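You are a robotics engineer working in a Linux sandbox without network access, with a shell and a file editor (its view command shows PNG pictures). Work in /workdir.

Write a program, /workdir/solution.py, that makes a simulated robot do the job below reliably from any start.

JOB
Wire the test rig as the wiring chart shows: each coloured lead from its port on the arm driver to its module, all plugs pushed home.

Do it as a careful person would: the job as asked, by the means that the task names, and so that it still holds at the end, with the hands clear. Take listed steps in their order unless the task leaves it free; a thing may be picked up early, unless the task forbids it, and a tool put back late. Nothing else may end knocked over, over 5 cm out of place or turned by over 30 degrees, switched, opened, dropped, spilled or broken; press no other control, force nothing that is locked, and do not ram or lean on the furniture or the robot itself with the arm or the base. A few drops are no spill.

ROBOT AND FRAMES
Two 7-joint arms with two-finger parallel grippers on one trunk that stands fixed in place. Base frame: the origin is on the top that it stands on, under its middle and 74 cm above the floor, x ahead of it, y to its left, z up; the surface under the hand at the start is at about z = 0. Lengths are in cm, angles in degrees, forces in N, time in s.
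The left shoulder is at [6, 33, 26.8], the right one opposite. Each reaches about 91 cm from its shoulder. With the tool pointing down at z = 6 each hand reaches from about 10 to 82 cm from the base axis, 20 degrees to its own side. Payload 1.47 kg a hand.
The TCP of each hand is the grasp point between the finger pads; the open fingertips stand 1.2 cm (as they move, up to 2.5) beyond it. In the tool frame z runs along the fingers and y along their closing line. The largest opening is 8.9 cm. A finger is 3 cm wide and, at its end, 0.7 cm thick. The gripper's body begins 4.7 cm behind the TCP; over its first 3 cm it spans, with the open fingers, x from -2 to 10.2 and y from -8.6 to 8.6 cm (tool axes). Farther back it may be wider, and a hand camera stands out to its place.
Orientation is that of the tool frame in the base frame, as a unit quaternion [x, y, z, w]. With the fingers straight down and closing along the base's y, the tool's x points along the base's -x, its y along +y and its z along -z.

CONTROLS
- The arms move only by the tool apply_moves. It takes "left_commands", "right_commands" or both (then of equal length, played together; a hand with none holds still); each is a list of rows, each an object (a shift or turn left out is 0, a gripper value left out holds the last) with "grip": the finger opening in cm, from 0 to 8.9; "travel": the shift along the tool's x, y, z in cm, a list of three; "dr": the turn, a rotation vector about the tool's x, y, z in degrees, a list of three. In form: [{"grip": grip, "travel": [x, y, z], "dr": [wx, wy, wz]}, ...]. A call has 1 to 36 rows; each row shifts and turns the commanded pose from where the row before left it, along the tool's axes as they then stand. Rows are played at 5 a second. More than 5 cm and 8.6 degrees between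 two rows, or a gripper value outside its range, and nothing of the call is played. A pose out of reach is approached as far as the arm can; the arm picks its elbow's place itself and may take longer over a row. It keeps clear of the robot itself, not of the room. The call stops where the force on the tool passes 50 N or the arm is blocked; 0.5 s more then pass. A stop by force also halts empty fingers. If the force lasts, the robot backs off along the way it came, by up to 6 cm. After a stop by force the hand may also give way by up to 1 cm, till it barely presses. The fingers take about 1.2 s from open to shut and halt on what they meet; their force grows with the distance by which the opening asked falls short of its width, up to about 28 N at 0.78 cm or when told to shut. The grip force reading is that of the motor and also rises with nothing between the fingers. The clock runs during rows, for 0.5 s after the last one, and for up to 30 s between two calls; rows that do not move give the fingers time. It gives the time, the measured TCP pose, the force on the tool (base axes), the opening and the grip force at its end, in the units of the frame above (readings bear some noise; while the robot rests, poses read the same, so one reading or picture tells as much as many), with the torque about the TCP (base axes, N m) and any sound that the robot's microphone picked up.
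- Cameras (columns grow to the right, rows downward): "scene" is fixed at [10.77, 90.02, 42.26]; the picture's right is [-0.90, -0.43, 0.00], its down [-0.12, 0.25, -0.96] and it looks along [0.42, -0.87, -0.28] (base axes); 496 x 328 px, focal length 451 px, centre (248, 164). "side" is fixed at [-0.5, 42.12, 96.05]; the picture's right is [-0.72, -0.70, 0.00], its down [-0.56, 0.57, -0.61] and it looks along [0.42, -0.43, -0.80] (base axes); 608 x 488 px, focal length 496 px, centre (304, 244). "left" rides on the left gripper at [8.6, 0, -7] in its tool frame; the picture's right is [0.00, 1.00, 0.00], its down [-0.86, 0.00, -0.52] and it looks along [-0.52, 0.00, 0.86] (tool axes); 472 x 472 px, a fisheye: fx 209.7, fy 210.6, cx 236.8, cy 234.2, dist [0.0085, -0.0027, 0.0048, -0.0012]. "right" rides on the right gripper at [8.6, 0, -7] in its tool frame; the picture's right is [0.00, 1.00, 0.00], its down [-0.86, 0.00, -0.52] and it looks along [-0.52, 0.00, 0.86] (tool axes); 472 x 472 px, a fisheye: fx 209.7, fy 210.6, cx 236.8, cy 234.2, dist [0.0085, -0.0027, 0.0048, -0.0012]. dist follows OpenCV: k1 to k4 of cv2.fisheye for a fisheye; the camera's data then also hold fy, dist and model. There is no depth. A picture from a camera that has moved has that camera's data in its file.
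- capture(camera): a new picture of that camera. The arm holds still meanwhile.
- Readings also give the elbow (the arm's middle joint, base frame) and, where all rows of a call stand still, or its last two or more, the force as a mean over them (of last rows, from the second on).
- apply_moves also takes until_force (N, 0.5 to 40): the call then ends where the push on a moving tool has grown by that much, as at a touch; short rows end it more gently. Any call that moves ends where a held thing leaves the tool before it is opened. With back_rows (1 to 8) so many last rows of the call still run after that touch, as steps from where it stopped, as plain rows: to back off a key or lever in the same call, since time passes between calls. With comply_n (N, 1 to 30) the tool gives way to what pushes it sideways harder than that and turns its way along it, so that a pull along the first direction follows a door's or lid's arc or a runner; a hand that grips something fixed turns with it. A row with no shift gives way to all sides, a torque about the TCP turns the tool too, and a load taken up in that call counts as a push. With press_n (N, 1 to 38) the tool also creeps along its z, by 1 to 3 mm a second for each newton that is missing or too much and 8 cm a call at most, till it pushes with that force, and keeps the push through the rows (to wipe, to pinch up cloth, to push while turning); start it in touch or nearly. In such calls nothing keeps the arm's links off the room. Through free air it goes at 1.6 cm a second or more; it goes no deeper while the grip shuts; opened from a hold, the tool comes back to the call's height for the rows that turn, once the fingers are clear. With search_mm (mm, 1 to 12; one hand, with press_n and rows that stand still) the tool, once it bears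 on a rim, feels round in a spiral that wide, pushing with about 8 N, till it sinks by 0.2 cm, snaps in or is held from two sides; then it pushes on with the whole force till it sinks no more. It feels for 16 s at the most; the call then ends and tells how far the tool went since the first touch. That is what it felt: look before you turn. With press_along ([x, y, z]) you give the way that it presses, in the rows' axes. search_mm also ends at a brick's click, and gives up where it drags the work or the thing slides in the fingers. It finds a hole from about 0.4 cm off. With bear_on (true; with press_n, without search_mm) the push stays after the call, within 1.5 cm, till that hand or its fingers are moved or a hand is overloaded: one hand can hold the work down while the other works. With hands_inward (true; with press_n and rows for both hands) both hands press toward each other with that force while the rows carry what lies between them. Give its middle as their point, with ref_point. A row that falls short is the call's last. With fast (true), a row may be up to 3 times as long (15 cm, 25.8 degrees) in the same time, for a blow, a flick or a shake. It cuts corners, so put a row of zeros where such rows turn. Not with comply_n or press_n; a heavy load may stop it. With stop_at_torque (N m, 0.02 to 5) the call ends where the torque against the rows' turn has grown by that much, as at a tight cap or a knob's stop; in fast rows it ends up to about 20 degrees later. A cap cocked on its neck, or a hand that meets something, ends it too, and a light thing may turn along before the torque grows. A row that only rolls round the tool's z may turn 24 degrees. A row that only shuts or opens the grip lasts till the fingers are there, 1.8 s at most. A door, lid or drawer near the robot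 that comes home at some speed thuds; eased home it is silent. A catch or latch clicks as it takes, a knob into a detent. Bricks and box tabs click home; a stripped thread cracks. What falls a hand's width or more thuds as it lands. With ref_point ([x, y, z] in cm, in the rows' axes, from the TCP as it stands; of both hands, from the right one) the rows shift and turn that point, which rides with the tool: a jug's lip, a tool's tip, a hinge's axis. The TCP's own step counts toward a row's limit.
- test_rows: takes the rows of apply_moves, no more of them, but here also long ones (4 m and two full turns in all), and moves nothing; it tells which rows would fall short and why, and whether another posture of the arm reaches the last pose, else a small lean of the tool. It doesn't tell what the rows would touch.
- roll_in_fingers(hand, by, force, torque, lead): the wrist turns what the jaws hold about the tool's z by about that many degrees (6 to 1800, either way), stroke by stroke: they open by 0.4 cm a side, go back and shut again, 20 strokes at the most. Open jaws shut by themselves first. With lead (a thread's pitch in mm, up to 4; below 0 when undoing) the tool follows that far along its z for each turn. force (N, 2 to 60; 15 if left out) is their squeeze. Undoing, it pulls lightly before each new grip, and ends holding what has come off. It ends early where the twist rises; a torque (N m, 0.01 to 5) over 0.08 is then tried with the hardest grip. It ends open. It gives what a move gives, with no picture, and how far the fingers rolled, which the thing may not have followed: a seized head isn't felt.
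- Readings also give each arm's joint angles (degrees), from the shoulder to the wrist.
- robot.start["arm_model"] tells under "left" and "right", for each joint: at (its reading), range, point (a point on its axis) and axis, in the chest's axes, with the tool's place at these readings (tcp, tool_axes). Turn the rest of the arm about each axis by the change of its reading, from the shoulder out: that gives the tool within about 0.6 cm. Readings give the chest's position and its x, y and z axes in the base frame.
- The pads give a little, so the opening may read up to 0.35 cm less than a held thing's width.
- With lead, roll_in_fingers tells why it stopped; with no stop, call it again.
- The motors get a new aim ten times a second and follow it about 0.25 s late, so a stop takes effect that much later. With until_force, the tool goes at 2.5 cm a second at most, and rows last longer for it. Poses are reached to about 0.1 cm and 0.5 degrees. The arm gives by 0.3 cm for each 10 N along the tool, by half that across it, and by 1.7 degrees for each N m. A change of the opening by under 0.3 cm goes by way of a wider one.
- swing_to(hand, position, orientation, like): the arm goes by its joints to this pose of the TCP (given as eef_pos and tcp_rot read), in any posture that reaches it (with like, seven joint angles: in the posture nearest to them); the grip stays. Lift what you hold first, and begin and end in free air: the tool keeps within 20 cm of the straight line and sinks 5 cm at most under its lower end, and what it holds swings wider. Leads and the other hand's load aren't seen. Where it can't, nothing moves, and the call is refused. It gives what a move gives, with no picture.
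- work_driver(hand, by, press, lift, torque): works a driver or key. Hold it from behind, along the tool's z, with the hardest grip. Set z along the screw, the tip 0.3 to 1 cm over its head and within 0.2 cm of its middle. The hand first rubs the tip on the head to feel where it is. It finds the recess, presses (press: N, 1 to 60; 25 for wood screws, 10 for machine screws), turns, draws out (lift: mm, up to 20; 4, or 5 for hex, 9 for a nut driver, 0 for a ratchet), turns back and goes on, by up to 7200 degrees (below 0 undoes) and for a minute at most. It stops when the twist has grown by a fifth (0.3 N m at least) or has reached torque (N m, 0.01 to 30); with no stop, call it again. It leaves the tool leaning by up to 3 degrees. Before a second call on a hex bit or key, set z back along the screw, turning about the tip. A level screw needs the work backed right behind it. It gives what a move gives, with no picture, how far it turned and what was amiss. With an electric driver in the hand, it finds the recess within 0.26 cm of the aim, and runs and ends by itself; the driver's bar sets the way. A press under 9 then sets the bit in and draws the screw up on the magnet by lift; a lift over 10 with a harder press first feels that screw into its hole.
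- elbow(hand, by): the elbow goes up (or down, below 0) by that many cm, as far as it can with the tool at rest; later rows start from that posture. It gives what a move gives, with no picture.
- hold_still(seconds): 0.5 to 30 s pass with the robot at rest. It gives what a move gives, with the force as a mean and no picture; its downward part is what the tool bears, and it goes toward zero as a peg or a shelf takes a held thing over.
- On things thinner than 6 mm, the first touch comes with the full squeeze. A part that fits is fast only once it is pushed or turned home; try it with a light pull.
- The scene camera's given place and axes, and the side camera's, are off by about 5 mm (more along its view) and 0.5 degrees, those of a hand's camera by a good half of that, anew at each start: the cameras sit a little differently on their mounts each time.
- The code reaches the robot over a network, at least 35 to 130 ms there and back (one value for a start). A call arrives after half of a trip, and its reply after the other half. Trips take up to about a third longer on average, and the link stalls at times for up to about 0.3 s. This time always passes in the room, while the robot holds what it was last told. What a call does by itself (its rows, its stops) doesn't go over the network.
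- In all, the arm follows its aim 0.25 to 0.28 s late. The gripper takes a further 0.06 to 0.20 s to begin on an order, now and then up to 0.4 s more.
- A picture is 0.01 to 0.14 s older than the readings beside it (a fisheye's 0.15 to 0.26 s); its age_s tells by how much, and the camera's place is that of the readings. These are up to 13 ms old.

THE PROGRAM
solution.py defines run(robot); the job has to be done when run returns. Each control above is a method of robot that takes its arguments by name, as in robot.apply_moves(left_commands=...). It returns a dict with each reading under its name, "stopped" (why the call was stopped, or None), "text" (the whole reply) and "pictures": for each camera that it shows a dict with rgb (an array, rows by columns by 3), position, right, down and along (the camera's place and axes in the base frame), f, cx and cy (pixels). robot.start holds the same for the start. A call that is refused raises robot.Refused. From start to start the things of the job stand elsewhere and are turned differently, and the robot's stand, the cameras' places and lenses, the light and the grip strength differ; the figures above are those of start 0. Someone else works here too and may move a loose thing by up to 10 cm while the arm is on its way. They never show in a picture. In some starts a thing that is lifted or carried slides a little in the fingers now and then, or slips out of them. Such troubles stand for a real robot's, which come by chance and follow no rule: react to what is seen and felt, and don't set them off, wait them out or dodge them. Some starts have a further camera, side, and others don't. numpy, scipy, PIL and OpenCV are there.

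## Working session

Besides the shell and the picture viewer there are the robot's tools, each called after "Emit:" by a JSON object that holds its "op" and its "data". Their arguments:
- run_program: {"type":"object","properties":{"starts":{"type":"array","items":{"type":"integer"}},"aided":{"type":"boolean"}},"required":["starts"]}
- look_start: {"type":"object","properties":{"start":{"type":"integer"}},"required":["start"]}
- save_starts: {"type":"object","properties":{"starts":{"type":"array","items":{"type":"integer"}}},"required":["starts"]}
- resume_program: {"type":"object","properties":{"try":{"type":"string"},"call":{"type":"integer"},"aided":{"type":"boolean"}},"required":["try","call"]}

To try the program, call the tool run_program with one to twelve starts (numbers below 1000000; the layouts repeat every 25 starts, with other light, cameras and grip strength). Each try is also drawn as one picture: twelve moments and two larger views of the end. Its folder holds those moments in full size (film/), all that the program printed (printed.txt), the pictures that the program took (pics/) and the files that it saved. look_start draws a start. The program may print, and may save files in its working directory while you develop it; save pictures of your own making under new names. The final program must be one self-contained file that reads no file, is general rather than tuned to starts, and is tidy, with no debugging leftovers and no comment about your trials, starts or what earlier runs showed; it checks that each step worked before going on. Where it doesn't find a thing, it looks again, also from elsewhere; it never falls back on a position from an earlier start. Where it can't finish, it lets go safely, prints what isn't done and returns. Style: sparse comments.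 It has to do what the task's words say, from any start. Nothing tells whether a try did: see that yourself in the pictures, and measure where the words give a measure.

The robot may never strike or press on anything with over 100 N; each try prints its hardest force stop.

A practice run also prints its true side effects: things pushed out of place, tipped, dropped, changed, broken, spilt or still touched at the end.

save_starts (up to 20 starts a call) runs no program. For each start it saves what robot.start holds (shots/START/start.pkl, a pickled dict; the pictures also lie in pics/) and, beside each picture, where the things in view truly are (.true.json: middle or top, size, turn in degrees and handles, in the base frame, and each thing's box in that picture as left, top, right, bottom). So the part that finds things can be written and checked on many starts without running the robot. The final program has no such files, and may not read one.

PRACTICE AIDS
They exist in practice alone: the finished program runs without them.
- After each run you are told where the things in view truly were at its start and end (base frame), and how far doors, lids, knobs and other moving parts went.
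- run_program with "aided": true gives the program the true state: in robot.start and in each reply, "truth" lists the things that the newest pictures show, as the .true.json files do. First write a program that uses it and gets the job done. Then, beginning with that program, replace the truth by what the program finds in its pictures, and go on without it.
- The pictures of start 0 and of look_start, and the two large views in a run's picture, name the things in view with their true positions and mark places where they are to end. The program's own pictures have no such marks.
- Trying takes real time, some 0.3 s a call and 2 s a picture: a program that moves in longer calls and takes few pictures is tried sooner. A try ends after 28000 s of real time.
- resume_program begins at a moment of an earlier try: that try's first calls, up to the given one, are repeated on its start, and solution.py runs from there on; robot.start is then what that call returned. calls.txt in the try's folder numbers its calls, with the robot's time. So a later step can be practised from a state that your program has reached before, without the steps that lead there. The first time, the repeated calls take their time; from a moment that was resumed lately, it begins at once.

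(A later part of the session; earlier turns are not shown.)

Emit:
{"op": "run_program", "data": {"starts": [812,813,814,815,816,817,818,819,820,821,822,823]}}

```text
start 812: the program ran to its end; ended at 528 s after 288 calls; force stops 0; side effects: none; picture: runs/046_start812/film.png
truly, at the start (base frame, cm): yellow lead middle [26.7, -9.0, 0.4]; yellow plug middle [34.5, 0.4, 0.8], turned -61.0 degrees; yellow plug middle [38.5, -5.8, 0.8], turned -57.0 degrees; red lead middle [26.5, -12.6, 0.5]; red plug middle [38.9, -14.2, 0.8], turned -112.0 degrees; red plug middle [35.4, -20.5, 0.8], turned -111.0 degrees; green lead middle [23.5, 28.2, 0.4]; green plug middle [34.2, 34.1, 0.8], turned -79.0 degrees; green plug middle [35.5, 27.2, 0.8], turned -82.0 degrees; blue lead middle [27.7, 24.6, 0.3]; blue plug middle [39.6, 21.5, 0.8], turned -122.0 degrees; blue plug middle [35.6, 15.5, 0.8], turned -117.0 degrees; rubber pad middle [30.0, -30.8, 1.4], turned -90.0 degrees; clamp plate middle [38.0, -37.0, 2.3], turned -90.0 degrees; thumb nut middle [21.7, -30.8, 1.5], turned -90.0 degrees; vacuum pump middle [30.0, -37.8, 3.8], turned -90.0 degrees
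truly, at the end (base frame, cm): yellow lead middle [30.9, 1.9, 2.1]; yellow plug middle [41.0, 13.9, 4.0], turned -90.0 degrees; yellow plug middle [40.9, -8.5, 4.0], turned -91.0 degrees; red lead middle [34.1, 16.1, 3.3]; red plug middle [40.9, 9.3, 4.0], turned -90.0 degrees; red plug middle [40.9, 31.4, 4.0], turned -87.0 degrees; green lead middle [34.4, -1.9, 3.3]; green plug middle [40.9, -17.4, 4.0], turned -94.0 degrees; green plug middle [41.0, 4.7, 4.0], turned -91.0 degrees; blue lead middle [30.9, 11.1, 2.2]; blue plug middle [40.9, 22.5, 4.1], turned -90.0 degrees; blue plug middle [40.9, 0.1, 4.1], turned -90.0 degrees; relay middle [30.0, -44.0, 2.4], turned -90.0 degrees; vacuum pump middle [30.0, -37.8, 3.8], turned -90.0 degrees; clamp plate middle [38.0, -37.0, 2.3], turned -90.0 degrees; leaflet middle [55.9, -62.0, 15.4], turned -90.0 degrees
All leads are plugged in as the chart shows.

start 813: the program ran to its end; ended at 637 s after 365 calls; force stops 0; side effects: none; picture: runs/046_start813/film.png
truly, at the start (base frame, cm): yellow lead middle [20.1, -3.1, 0.3]; yellow plug middle [29.6, 4.3, 0.8], turned -66.0 degrees; yellow plug middle [32.5, -2.3, 0.8], turned -66.0 degrees; red lead middle [16.9, -16.9, 0.3]; red plug middle [24.0, -6.9, 0.8], turned -53.0 degrees; red plug middle [28.4, -12.7, 0.8], turned -53.0 degrees; green lead middle [10.0, 15.2, 0.4]; green plug middle [20.0, 21.7, 0.8], turned -78.0 degrees; green plug middle [22.5, 14.8, 0.8], turned -74.0 degrees; blue lead middle [19.0, 15.3, 0.3]; blue plug middle [31.0, 17.0, 0.8], turned -98.0 degrees; blue plug middle [30.1, 9.9, 0.8], turned -99.0 degrees; folded red t-shirt middle [19.0, 53.8, 3.1], turned -89.0 degrees; folded red t-shirt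 middle [19.3, 54.2, 1.0], turned -91.0 degrees; rubber pad middle [25.0, -30.8, 1.4], turned -90.0 degrees
truly, at the end (base frame, cm): yellow lead middle [26.0, 1.5, 2.4]; yellow plug middle [35.9, 13.9, 4.0], turned -89.0 degrees; yellow plug middle [35.9, -8.4, 4.0], turned -91.0 degrees; red lead middle [26.6, 20.4, 3.2]; red plug middle [35.9, 9.3, 4.1], turned -90.0 degrees; red plug middle [35.9, 31.5, 4.1], turned -90.0 degrees; green lead middle [26.5, -3.9, 2.1]; green plug middle [36.0, 4.7, 4.0], turned -91.0 degrees; green plug middle [35.9, -17.4, 4.1], turned -91.0 degrees; blue lead middle [25.9, 9.9, 1.8]; blue plug middle [35.9, 22.4, 4.0], turned -87.0 degrees; blue plug middle [35.9, 0.2, 4.0], turned -92.0 degrees; leaflet middle [50.9, -62.0, 15.4], turned -90.0 degrees; clamp plate middle [33.0, -37.0, 2.3], turned -90.0 degrees; relay middle [25.0, -44.0, 2.4], turned -90.0 degrees; vacuum pump middle [25.0, -37.8, 3.8], turned -90.0 degrees
All leads are plugged in as the chart shows.

start 814: the program ran to its end; ended at 522 s after 281 calls; force stops 0; side effects: none; picture: runs/046_start814/film.png
truly, at the start (base frame, cm): yellow lead middle [23.5, 8.4, 0.3]; yellow plug middle [35.7, 9.3, 0.8], turned -103.0 degrees; yellow plug middle [34.1, 2.3, 0.8], turned -103.0 degrees; red lead middle [20.3, -7.3, 0.3]; red plug middle [32.5, -5.8, 0.8], turned -100.0 degrees; red plug middle [31.2, -12.9, 0.8], turned -100.0 degrees; green lead middle [23.8, 29.3, 0.3]; green plug middle [32.9, 37.5, 0.8], turned -65.0 degrees; green plug middle [35.9, 31.0, 0.8], turned -65.0 degrees; blue lead middle [19.5, 19.7, 0.3]; blue plug middle [31.6, 21.0, 0.8], turned -101.0 degrees; blue plug middle [30.3, 13.9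, 0.8], turned -101.0 degrees; folded red t-shirt middle [24.0, 58.8, 3.1], turned -89.0 degrees; folded red t-shirt middle [24.3, 59.2, 1.0], turned -91.0 degrees; rubber pad middle [30.0, -25.8, 1.4], turned -90.0 degrees; clamp plate middle [38.0, -32.0, 2.3], turned -90.0 degrees
truly, at the end (base frame, cm): yellow lead middle [30.8, 7.9, 2.0]; yellow plug middle [40.9, 18.9, 4.1], turned -90.0 degrees; yellow plug middle [41.0, -3.5, 4.0], turned -90.0 degrees; red lead middle [31.5, 25.2, 3.6]; red plug middle [41.0, 14.3, 4.0], turned -90.0 degrees; red plug middle [40.9, 36.5, 4.1], turned -90.0 degrees; green lead middle [30.7, -1.2, 2.2]; green plug middle [40.9, 9.7, 4.0], turned -90.0 degrees; green plug middle [41.0, -12.5, 4.1], turned -90.0 degrees; blue lead middle [30.7, 16.3, 1.9]; blue plug middle [40.9, 27.5, 4.0], turned -90.0 degrees; blue plug middle [40.9, 5.1, 4.0], turned -90.0 degrees; relay middle [30.0, -39.0, 2.4], turned -90.0 degrees; leaflet middle [55.9, -57.0, 15.4], turned -90.0 degrees; vacuum pump middle [30.0, -32.8, 3.8], turned -90.0 degrees; clamp plate middle [38.0, -32.0, 2.3], turned -90.0 degrees
All leads are plugged in as the chart shows.

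start 815: the program ran to its end; ended at 500 s after 278 calls; force stops 0; side effects: none; picture: runs/046_start815/film.png
truly, at the start (base frame, cm): yellow lead middle [26.9, 3.4, 0.4]; yellow plug middle [37.0, 10.3, 0.8], turned -71.0 degrees; yellow plug middle [39.2, 3.1, 0.8], turned -75.0 degrees; red lead middle [28.4, -16.7, 0.3]; red plug middle [37.6, -9.0, 0.8], turned -64.0 degrees; red plug middle [40.7, -15.5, 0.8], turned -64.0 degrees; green lead middle [26.6, 31.0, 0.3]; green plug middle [36.3, 38.5, 0.8], turned -70.0 degrees; green plug middle [38.8, 31.7, 0.8], turned -70.0 degrees; blue lead middle [33.5, 14.1, 0.3]; blue plug middle [41.6, 23.4, 0.8], turned -57.0 degrees; blue plug middle [45.2, 17.2, 0.8], turned -57.0 degrees; rubber pad middle [35.0, -25.8, 1.4], turned -90.0 degrees; thumb nut middle [26.7, -25.8, 1.5], turned -90.0 degrees; clamp plate middle [43.0, -32.0, 2.3], turned -90.0 degrees; vacuum pump middle [35.0, -32.8, 3.8], turned -90.0 degrees
truly, at the end (base frame, cm): yellow lead middle [35.8, 7.7, 1.8]; yellow plug middle [46.0, 18.9, 4.0], turned -90.0 degrees; yellow plug middle [45.9, -3.5, 4.0], turned -90.0 degrees; red lead middle [36.5, 25.1, 3.6]; red plug middle [46.0, 14.3, 4.0], turned -90.0 degrees; red plug middle [46.0, 36.5, 4.0], turned -90.0 degrees; green lead middle [37.4, -0.7, 3.8]; green plug middle [46.0, -12.4, 4.0], turned -91.0 degrees; green plug middle [46.0, 9.7, 4.0], turned -89.0 degrees; blue lead middle [35.7, 16.2, 1.9]; blue plug middle [45.9, 27.5, 4.0], turned -89.0 degrees; blue plug middle [45.9, 5.1, 4.0], turned -91.0 degrees; relay middle [35.0, -39.0, 2.4], turned -90.0 degrees; vacuum pump middle [35.0, -32.8, 3.8], turned -90.0 degrees; thumb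 nut middle [26.7, -38.2, 1.5], turned -90.0 degrees; pump chassis middle [31.0, -57.0, 4.1], turned -90.0 degrees
All leads are plugged in as the chart shows.

start 816: the program ran to its end; ended at 573 s after 317 calls; force stops 0; side effects: none; picture: runs/046_start816/film.png
truly, at the start (base frame, cm): yellow lead middle [29.2, -3.9, 0.3]; yellow plug middle [40.3, 1.5, 0.8], turned -78.0 degrees; yellow plug middle [41.1, -5.5, 0.8], turned -85.0 degrees; red lead middle [28.2, -14.3, 0.3]; red plug middle [40.3, -14.6, 0.8], turned -108.0 degrees; red plug middle [38.2, -21.5, 0.8], turned -111.0 degrees; green lead middle [31.1, 33.1, 0.3]; green plug middle [43.0, 35.8, 0.8], turned -95.0 degrees; green plug middle [42.4, 28.6, 0.8], turned -95.0 degrees; blue lead middle [23.5, 8.0, 0.3]; blue plug middle [34.6, 13.2, 0.8], turned -82.0 degrees; blue plug middle [35.6, 6.0, 0.8], turned -82.0 degrees; folded red t-shirt middle [29.0, 53.8, 3.1], turned -89.0 degrees; folded red t-shirt middle [29.3, 54.2, 1.0], turned -91.0 degrees; rubber pad middle [35.0, -30.8, 1.4], turned -90.0 degrees; thumb nut middle [26.7, -30.8, 1.5], turned -90.0 degrees
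truly, at the end (base frame, cm): yellow lead middle [35.7, 2.7, 2.0]; yellow plug middle [46.0, 13.9, 4.0], turned -90.0 degrees; yellow plug middle [45.9, -8.5, 4.0], turned -91.0 degrees; red lead middle [36.5, 20.2, 3.7]; red plug middle [45.9, 9.3, 4.1], turned -90.0 degrees; red plug middle [45.9, 31.5, 4.1], turned -90.0 degrees; green lead middle [36.6, -6.2, 3.6]; green plug middle [45.9, -17.5, 4.1], turned -90.0 degrees; green plug middle [45.9, 4.7, 4.0], turned -90.0 degrees; blue lead middle [35.8, 11.4, 1.9]; blue plug middle [45.9, 22.5, 4.0], turned -90.0 degrees; blue plug middle [45.9, 0.1, 4.1], turned -90.0 degrees; relay middle [35.0, -44.0, 2.4], turned -90.0 degrees; vacuum pump middle [35.0, -37.8, 3.8], turned -90.0 degrees; clamp plate middle [43.0, -37.0, 2.3], turned -90.0 degrees; thumb nut middle [26.7, -43.2, 1.5], turned -90.0 degrees
All leads are plugged in as the chart shows.

start 817: the program ran to its end; ended at 550 s after 311 calls; force stops 0; side effects: none; picture: runs/046_start817/film.png
truly, at the start (base frame, cm): yellow lead middle [25.6, -7.5, 0.3]; yellow plug middle [34.5, 0.9, 0.8], turned -64.0 degrees; yellow plug middle [37.7, -5.6, 0.8], turned -64.0 degrees; red lead middle [20.9, -20.1, 0.3]; red plug middle [31.4, -13.8, 0.8], turned -77.0 degrees; red plug middle [33.1, -20.9, 0.8], turned -77.0 degrees; green lead middle [25.4, 31.3, 0.3]; green plug middle [37.4, 33.9, 0.8], turned -95.0 degrees; green plug middle [36.8, 26.7, 0.8], turned -95.0 degrees; blue lead middle [25.1, 11.4, 0.3]; blue plug middle [34.0, 19.8, 0.8], turned -64.0 degrees; blue plug middle [37.2, 13.4, 0.8], turned -64.0 degrees; folded red t-shirt middle [24.0, 53.8, 3.1], turned -89.0 degrees; rubber pad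 middle [30.0, -30.8, 1.4], turned -90.0 degrees; folded red t-shirt middle [24.3, 54.2, 1.0], turned -91.0 degrees; thumb nut middle [21.7, -30.8, 1.5], turned -90.0 degrees
truly, at the end (base frame, cm): yellow lead middle [30.8, 2.8, 2.0]; yellow plug middle [41.0, 13.9, 4.0], turned -90.0 degrees; yellow plug middle [40.9, -8.5, 4.0], turned -90.0 degrees; red lead middle [30.7, 20.3, 2.2]; red plug middle [40.9, 31.5, 4.1], turned -90.0 degrees; red plug middle [40.9, 9.3, 4.0], turned -90.0 degrees; green lead middle [31.6, -6.2, 3.5]; green plug middle [41.0, -17.5, 4.1], turned -90.0 degrees; green plug middle [41.0, 4.7, 4.0], turned -90.0 degrees; blue lead middle [30.7, 11.4, 2.0]; blue plug middle [40.9, 22.5, 4.0], turned -90.0 degrees; blue plug middle [40.9, 0.1, 4.1], turned -91.0 degrees; relay middle [30.0, -44.0, 2.4], turned -90.0 degrees; vacuum pump middle [30.0, -37.8, 3.8], turned -90.0 degrees; clamp plate middle [38.0, -37.0, 2.3], turned -90.0 degrees; leaflet middle [55.9, -62.0, 15.4], turned -90.0 degrees
All leads are plugged in as the chart shows.

start 818: the program ran to its end; ended at 593 s after 323 calls; force stops 0; side effects: none; picture: runs/046_start818/film.png
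truly, at the start (base frame, cm): yellow lead middle [14.1, -1.3, 0.4]; yellow plug middle [24.2, 5.6, 0.8], turned -68.0 degrees; yellow plug middle [25.9, -0.1, 0.8], turned -71.0 degrees; red lead middle [15.6, -5.9, 0.4]; red plug middle [27.7, -7.3, 0.8], turned -114.0 degrees; red plug middle [24.9, -13.8, 0.8], turned -113.0 degrees; green lead middle [18.3, 22.9, 0.4]; green plug middle [26.4, 31.9, 0.8], turned -59.0 degrees; green plug middle [30.3, 25.7, 0.8], turned -65.0 degrees; blue lead middle [22.3, 23.2, 0.4]; blue plug middle [34.0, 19.2, 0.8], turned -127.0 degrees; blue plug middle [29.4, 13.3, 0.8], turned -122.0 degrees; rubber pad middle [25.0, -30.8, 1.4], turned -90.0 degrees; clamp plate middle [33.0, -37.0, 2.3], turned -90.0 degrees; thumb nut middle [16.7, -30.8, 1.5], turned -90.0 degrees; vacuum pump middle [25.0, -37.8, 3.8], turned -90.0 degrees
truly, at the end (base frame, cm): yellow lead middle [29.0, 7.2, 3.7]; yellow plug middle [35.9, 13.9, 4.0], turned -89.0 degrees; yellow plug middle [35.9, -8.4, 4.0], turned -94.0 degrees; red lead middle [28.4, 19.2, 4.6]; red plug middle [35.9, 31.4, 4.0], turned 92.0 degrees; red plug middle [35.9, 9.3, 4.1], turned -90.0 degrees; green lead middle [27.1, -6.4, 3.0]; green plug middle [36.0, -17.5, 4.0], turned -90.0 degrees; green plug middle [35.9, 4.7, 4.0], turned -90.0 degrees; blue lead middle [28.4, 14.4, 3.6]; blue plug middle [35.9, 22.5, 4.0], turned -90.0 degrees; blue plug middle [35.9, 0.1, 4.0], turned -91.0 degrees; clamp plate middle [33.0, -37.0, 2.3], turned -90.0 degrees; leaflet middle [50.9, -62.0, 15.4], turned -90.0 degrees; relay middle [25.0, -44.0, 2.4], turned -90.0 degrees; vacuum pump middle [25.0, -37.8, 3.8], turned -90.0 degrees
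All leads are plugged in as the chart shows.

start 819: the program ran to its end; ended at 540 s after 303 calls; force stops 0; side effects: none; picture: runs/046_start819/film.png
truly, at the start (base frame, cm): yellow lead middle [27.6, -3.3, 0.7]; yellow plug middle [37.1, 3.9, 0.8], turned -69.0 degrees; yellow plug middle [39.7, -2.8, 0.8], turned -69.0 degrees; red lead middle [25.0, -4.2, 0.3]; red plug middle [36.5, -8.3, 0.8], turned -126.0 degrees; red plug middle [32.2, -14.1, 0.8], turned -127.0 degrees; green lead middle [26.4, 24.0, 0.3]; green plug middle [37.2, 29.8, 0.8], turned -79.0 degrees; green plug middle [38.6, 22.7, 0.8], turned -79.0 degrees; blue lead middle [17.8, 2.9, 0.4]; blue plug middle [29.1, 7.8, 0.8], turned -83.0 degrees; blue plug middle [29.7, 0.6, 0.8], turned -84.0 degrees; rubber pad middle [30.0, -30.8, 1.4], turned -90.0 degrees; thumb nut middle [21.7, -30.8, 1.5], turned -90.0 degrees; clamp plate middle [38.0, -37.0, 2.3], turned -90.0 degrees; vacuum pump middle [30.0, -37.8, 3.8], turned -90.0 degrees
truly, at the end (base frame, cm): yellow lead middle [30.8, 2.6, 2.2]; yellow plug middle [41.0, 13.9, 4.0], turned -89.0 degrees; yellow plug middle [40.9, -8.5, 4.0], turned -89.0 degrees; red lead middle [31.5, 20.0, 3.6]; red plug middle [41.0, 9.3, 4.0], turned -90.0 degrees; red plug middle [40.9, 31.5, 4.1], turned -89.0 degrees; green lead middle [30.9, -6.3, 1.9]; green plug middle [40.9, 4.7, 4.1], turned -90.0 degrees; green plug middle [40.9, -17.5, 4.1], turned -90.0 degrees; blue lead middle [30.7, 11.5, 1.9]; blue plug middle [41.0, 22.5, 4.0], turned -89.0 degrees; blue plug middle [40.9, 0.1, 4.0], turned -91.0 degrees; relay middle [30.0, -44.0, 2.4], turned -90.0 degrees; vacuum pump middle [30.0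, -37.8, 3.8], turned -90.0 degrees; clamp plate middle [38.0, -37.0, 2.3], turned -90.0 degrees; large parts board middle [29.5, -37.0, 1.0], turned -90.0 degrees
All leads are plugged in as the chart shows.

start 820: the program ran to its end; ended at 580 s after 322 calls; force stops 0; side effects: none; picture: runs/046_start820/film.png
truly, at the start (base frame, cm): yellow lead middle [24.4, 3.0, 0.3]; yellow plug middle [36.1, 6.5, 0.8], turned -90.0 degrees; yellow plug middle [36.0, -0.7, 0.8], turned -90.0 degrees; red lead middle [23.5, -16.7, 0.3]; red plug middle [33.4, -9.5, 0.8], turned -71.0 degrees; red plug middle [35.7, -16.3, 0.8], turned -71.0 degrees; green lead middle [18.9, 20.1, 0.5]; green plug middle [27.4, 28.8, 0.8], turned -64.0 degrees; green plug middle [30.9, 22.6, 0.8], turned -60.0 degrees; blue lead middle [19.5, 17.5, 0.4]; blue plug middle [31.4, 15.2, 0.8], turned -119.0 degrees; blue plug middle [28.0, 8.7, 0.8], turned -116.0 degrees; rubber pad middle [30.0, -30.8, 1.4], turned -90.0 degrees; thumb nut middle [21.7, -30.8, 1.5], turned -90.0 degrees
truly, at the end (base frame, cm): yellow lead middle [30.8, 2.7, 1.8]; yellow plug middle [40.9, 13.9, 4.1], turned -90.0 degrees; yellow plug middle [41.0, -8.5, 4.0], turned -91.0 degrees; red lead middle [31.8, 20.4, 3.2]; red plug middle [41.0, 9.3, 4.0], turned -90.0 degrees; red plug middle [40.9, 31.5, 4.1], turned -90.0 degrees; green lead middle [33.5, -5.3, 3.3]; green plug middle [40.9, 4.7, 4.0], turned -90.0 degrees; green plug middle [40.9, -17.4, 4.0], turned 113.0 degrees; blue lead middle [32.1, 8.2, 2.5]; blue plug middle [40.9, 22.5, 4.0], turned -89.0 degrees; blue plug middle [40.9, 0.0, 4.0], turned -87.0 degrees; relay middle [30.0, -44.0, 2.4],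 turned -90.0 degrees; vacuum pump middle [30.0, -37.8, 3.8], turned -90.0 degrees; clamp plate middle [38.0, -37.0, 2.3], turned -90.0 degrees; leaflet middle [55.9, -62.0, 15.4], turned -90.0 degrees
All leads are plugged in as the chart shows.

start 821: the program ran to its end; ended at 486 s after 256 calls; force stops 0; side effects: none; picture: runs/046_start821/film.png
truly, at the start (base frame, cm): yellow lead middle [26.5, 1.9, 0.5]; yellow plug middle [38.6, 5.7, 0.8], turned -85.0 degrees; yellow plug middle [37.7, -0.8, 0.8], turned -85.0 degrees; red lead middle [25.4, -4.7, 0.4]; red plug middle [37.1, -8.1, 0.8], turned -121.0 degrees; red plug middle [33.2, -14.0, 0.8], turned -125.0 degrees; green lead middle [26.8, 28.5, 0.3]; green plug middle [35.1, 37.5, 0.8], turned -60.0 degrees; green plug middle [38.7, 31.2, 0.8], turned -60.0 degrees; blue lead middle [31.0, 8.1, 0.3]; blue plug middle [38.8, 17.6, 0.8], turned -57.0 degrees; blue plug middle [42.7, 11.5, 0.8], turned -57.0 degrees; folded red t-shirt middle [29.0, 58.8, 3.1], turned -89.0 degrees; folded red t-shirt middle [29.3, 59.2, 1.0], turned -91.0 degrees; rubber pad middle [35.0, -25.8, 1.4], turned -90.0 degrees
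truly, at the end (base frame, cm): yellow lead middle [37.7, 10.2, 3.0]; yellow plug middle [45.9, 18.9, 4.0], turned -90.0 degrees; yellow plug middle [45.9, -3.4, 4.0], turned -94.0 degrees; red lead middle [39.5, 20.5, 3.5]; red plug middle [45.9, 14.2, 4.0], turned -87.0 degrees; red plug middle [45.9, 36.4, 4.0], turned -86.0 degrees; green lead middle [36.8, -1.3, 3.1]; green plug middle [45.9, -12.5, 4.1], turned -90.0 degrees; green plug middle [46.0, 9.7, 4.0], turned -90.0 degrees; blue lead middle [35.8, 16.4, 1.8]; blue plug middle [46.0, 27.5, 4.0], turned -90.0 degrees; blue plug middle [45.9, 5.1, 4.0], turned -91.0 degrees; relay middle [35.0, -39.0, 2.4], turned -90.0 degrees; vacuum pump middle [35.0, -32.8, 3.8], turned -90.0 degrees; thumb nut middle [26.7, -38.2, 1.5], turned -90.0 degrees; pump chassis middle [31.0, -57.0, 4.1], turned -90.0 degrees
All leads are plugged in as the chart shows.

start 822: the program ran to its end; ended at 536 s after 294 calls; force stops 0; side effects: none; picture: runs/046_start822/film.png
truly, at the start (base frame, cm): yellow lead middle [32.2, 10.7, 0.4]; yellow plug middle [43.3, 16.2, 0.8], turned -86.0 degrees; yellow plug middle [43.8, 9.0, 0.8], turned -86.0 degrees; red lead middle [23.5, -2.1, 0.3]; red plug middle [34.1, 4.0, 0.8], turned -77.0 degrees; red plug middle [35.7, -3.0, 0.8], turned -77.0 degrees; green lead middle [23.0, 40.6, 0.3]; green plug middle [35.2, 41.3, 0.8], turned -104.0 degrees; green plug middle [33.5, 34.3, 0.8], turned -104.0 degrees; blue lead middle [24.3, 9.8, 0.3]; blue plug middle [34.4, 16.8, 0.8], turned -72.0 degrees; blue plug middle [36.5, 9.9, 0.8], turned -72.0 degrees; folded red t-shirt middle [29.0, 63.8, 3.1], turned -89.0 degrees; folded red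 t-shirt middle [29.3, 64.2, 1.0], turned -91.0 degrees; rubber pad middle [35.0, -20.8, 1.4], turned -90.0 degrees; thumb nut middle [26.7, -20.8, 1.5], turned -90.0 degrees
truly, at the end (base frame, cm): yellow lead middle [36.7, 15.8, 2.3]; yellow plug middle [45.9, 24.0, 4.0], turned -92.0 degrees; yellow plug middle [45.9, 1.6, 4.0], turned -93.0 degrees; red lead middle [35.7, 30.3, 2.3]; red plug middle [45.9, 41.5, 4.1], turned -90.0 degrees; red plug middle [45.9, 19.3, 4.1], turned -90.0 degrees; green lead middle [36.6, 3.7, 3.0]; green plug middle [45.9, -7.5, 4.1], turned -90.0 degrees; green plug middle [45.9, 14.7, 4.1], turned -90.0 degrees; blue lead middle [35.9, 20.3, 2.0]; blue plug middle [46.0, 32.5, 4.0], turned -90.0 degrees; blue plug middle [45.9, 10.1, 4.1], turned -90.0 degrees; relay middle [35.0, -34.0, 2.4], turned -90.0 degrees; pump chassis middle [31.0, -52.0, 4.1], turned -90.0 degrees; leaflet middle [60.9, -52.0, 15.4], turned -90.0 degrees; vacuum pump middle [35.0, -27.8, 3.8], turned -90.0 degrees
All leads are plugged in as the chart shows.

start 823: the program ran to its end; ended at 637 s after 367 calls; force stops 0; side effects: none; picture: runs/046_start823/film.png
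truly, at the start (base frame, cm): yellow lead middle [19.7, 3.3, 0.3]; yellow plug middle [31.9, 2.6, 0.8], turned -110.0 degrees; yellow plug middle [29.4, -4.1, 0.8], turned -110.0 degrees; red lead middle [25.4, -22.2, 0.3]; red plug middle [35.1, -15.4, 0.8], turned -67.0 degrees; red plug middle [37.9, -22.0, 0.8], turned -67.0 degrees; green lead middle [16.4, 22.7, 0.3]; green plug middle [26.1, 30.1, 0.8], turned -70.0 degrees; green plug middle [28.6, 23.3, 0.8], turned -70.0 degrees; blue lead middle [24.7, 17.6, 0.3]; blue plug middle [37.2, 20.8, 0.8], turned -110.0 degrees; blue plug middle [34.7, 14.0, 0.8], turned -110.0 degrees; folded red t-shirt middle [24.0, 53.8, 3.1], turned -89.0 degrees; folded red t-shirt middle [24.3, 54.2, 1.0], turned -91.0 degrees
truly, at the end (base frame, cm): yellow lead middle [30.8, 2.8, 2.0]; yellow plug middle [40.9, 13.9, 4.0], turned -90.0 degrees; yellow plug middle [41.0, -8.5, 4.0], turned -91.0 degrees; red lead middle [31.5, 20.1, 3.3]; red plug middle [41.0, 9.3, 4.0], turned -90.0 degrees; red plug middle [40.9, 31.5, 4.0], turned -90.0 degrees; green lead middle [31.6, -6.2, 3.5]; green plug middle [40.9, -17.5, 4.1], turned -90.0 degrees; green plug middle [41.0, 4.7, 4.0], turned -90.0 degrees; blue lead middle [30.9, 10.1, 1.9]; blue plug middle [40.9, 22.4, 4.0], turned -88.0 degrees; blue plug middle [40.9, 0.2, 4.0], turned -93.0 degrees; relay middle [30.0, -44.0, 2.4], turned -90.0 degrees; vacuum pump middle [30.0, -37.8, 3.8], turned -90.0 degrees; clamp plate middle [38.0, -37.0, 2.3], turned -90.0 degrees; leaflet middle [55.9, -62.0, 15.4], turned -90.0 degrees
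All leads are plugged in as the chart shows.
```

```bash
cd /workdir; python3 - <<'P'
import glob,cv2,numpy as np
rows=[]
for s in (818,820):
    fs=sorted(glob.glob(f'runs/046_start{s}/pics/*left*.png'))[-4:]
    print(fs)
    rows.append(np.hstack([cv2.imread(f) for f in fs]))
cv2.imwrite('v/end_818_820.png',np.vstack(rows))
P
cat runs/046_start8{18,20}/printed.txt
```

```text
['runs/046_start818/pics/355_left.png', 'runs/046_start818/pics/358_left.png', 'runs/046_start818/pics/361_left.png', 'runs/046_start818/pics/364_left.png']
['runs/046_start820/pics/353_left.png', 'runs/046_start820/pics/356_left.png', 'runs/046_start820/pics/359_left.png', 'runs/046_start820/pics/362_left.png']
All leads are plugged in as the chart shows.
All leads are plugged in as the chart shows.
```

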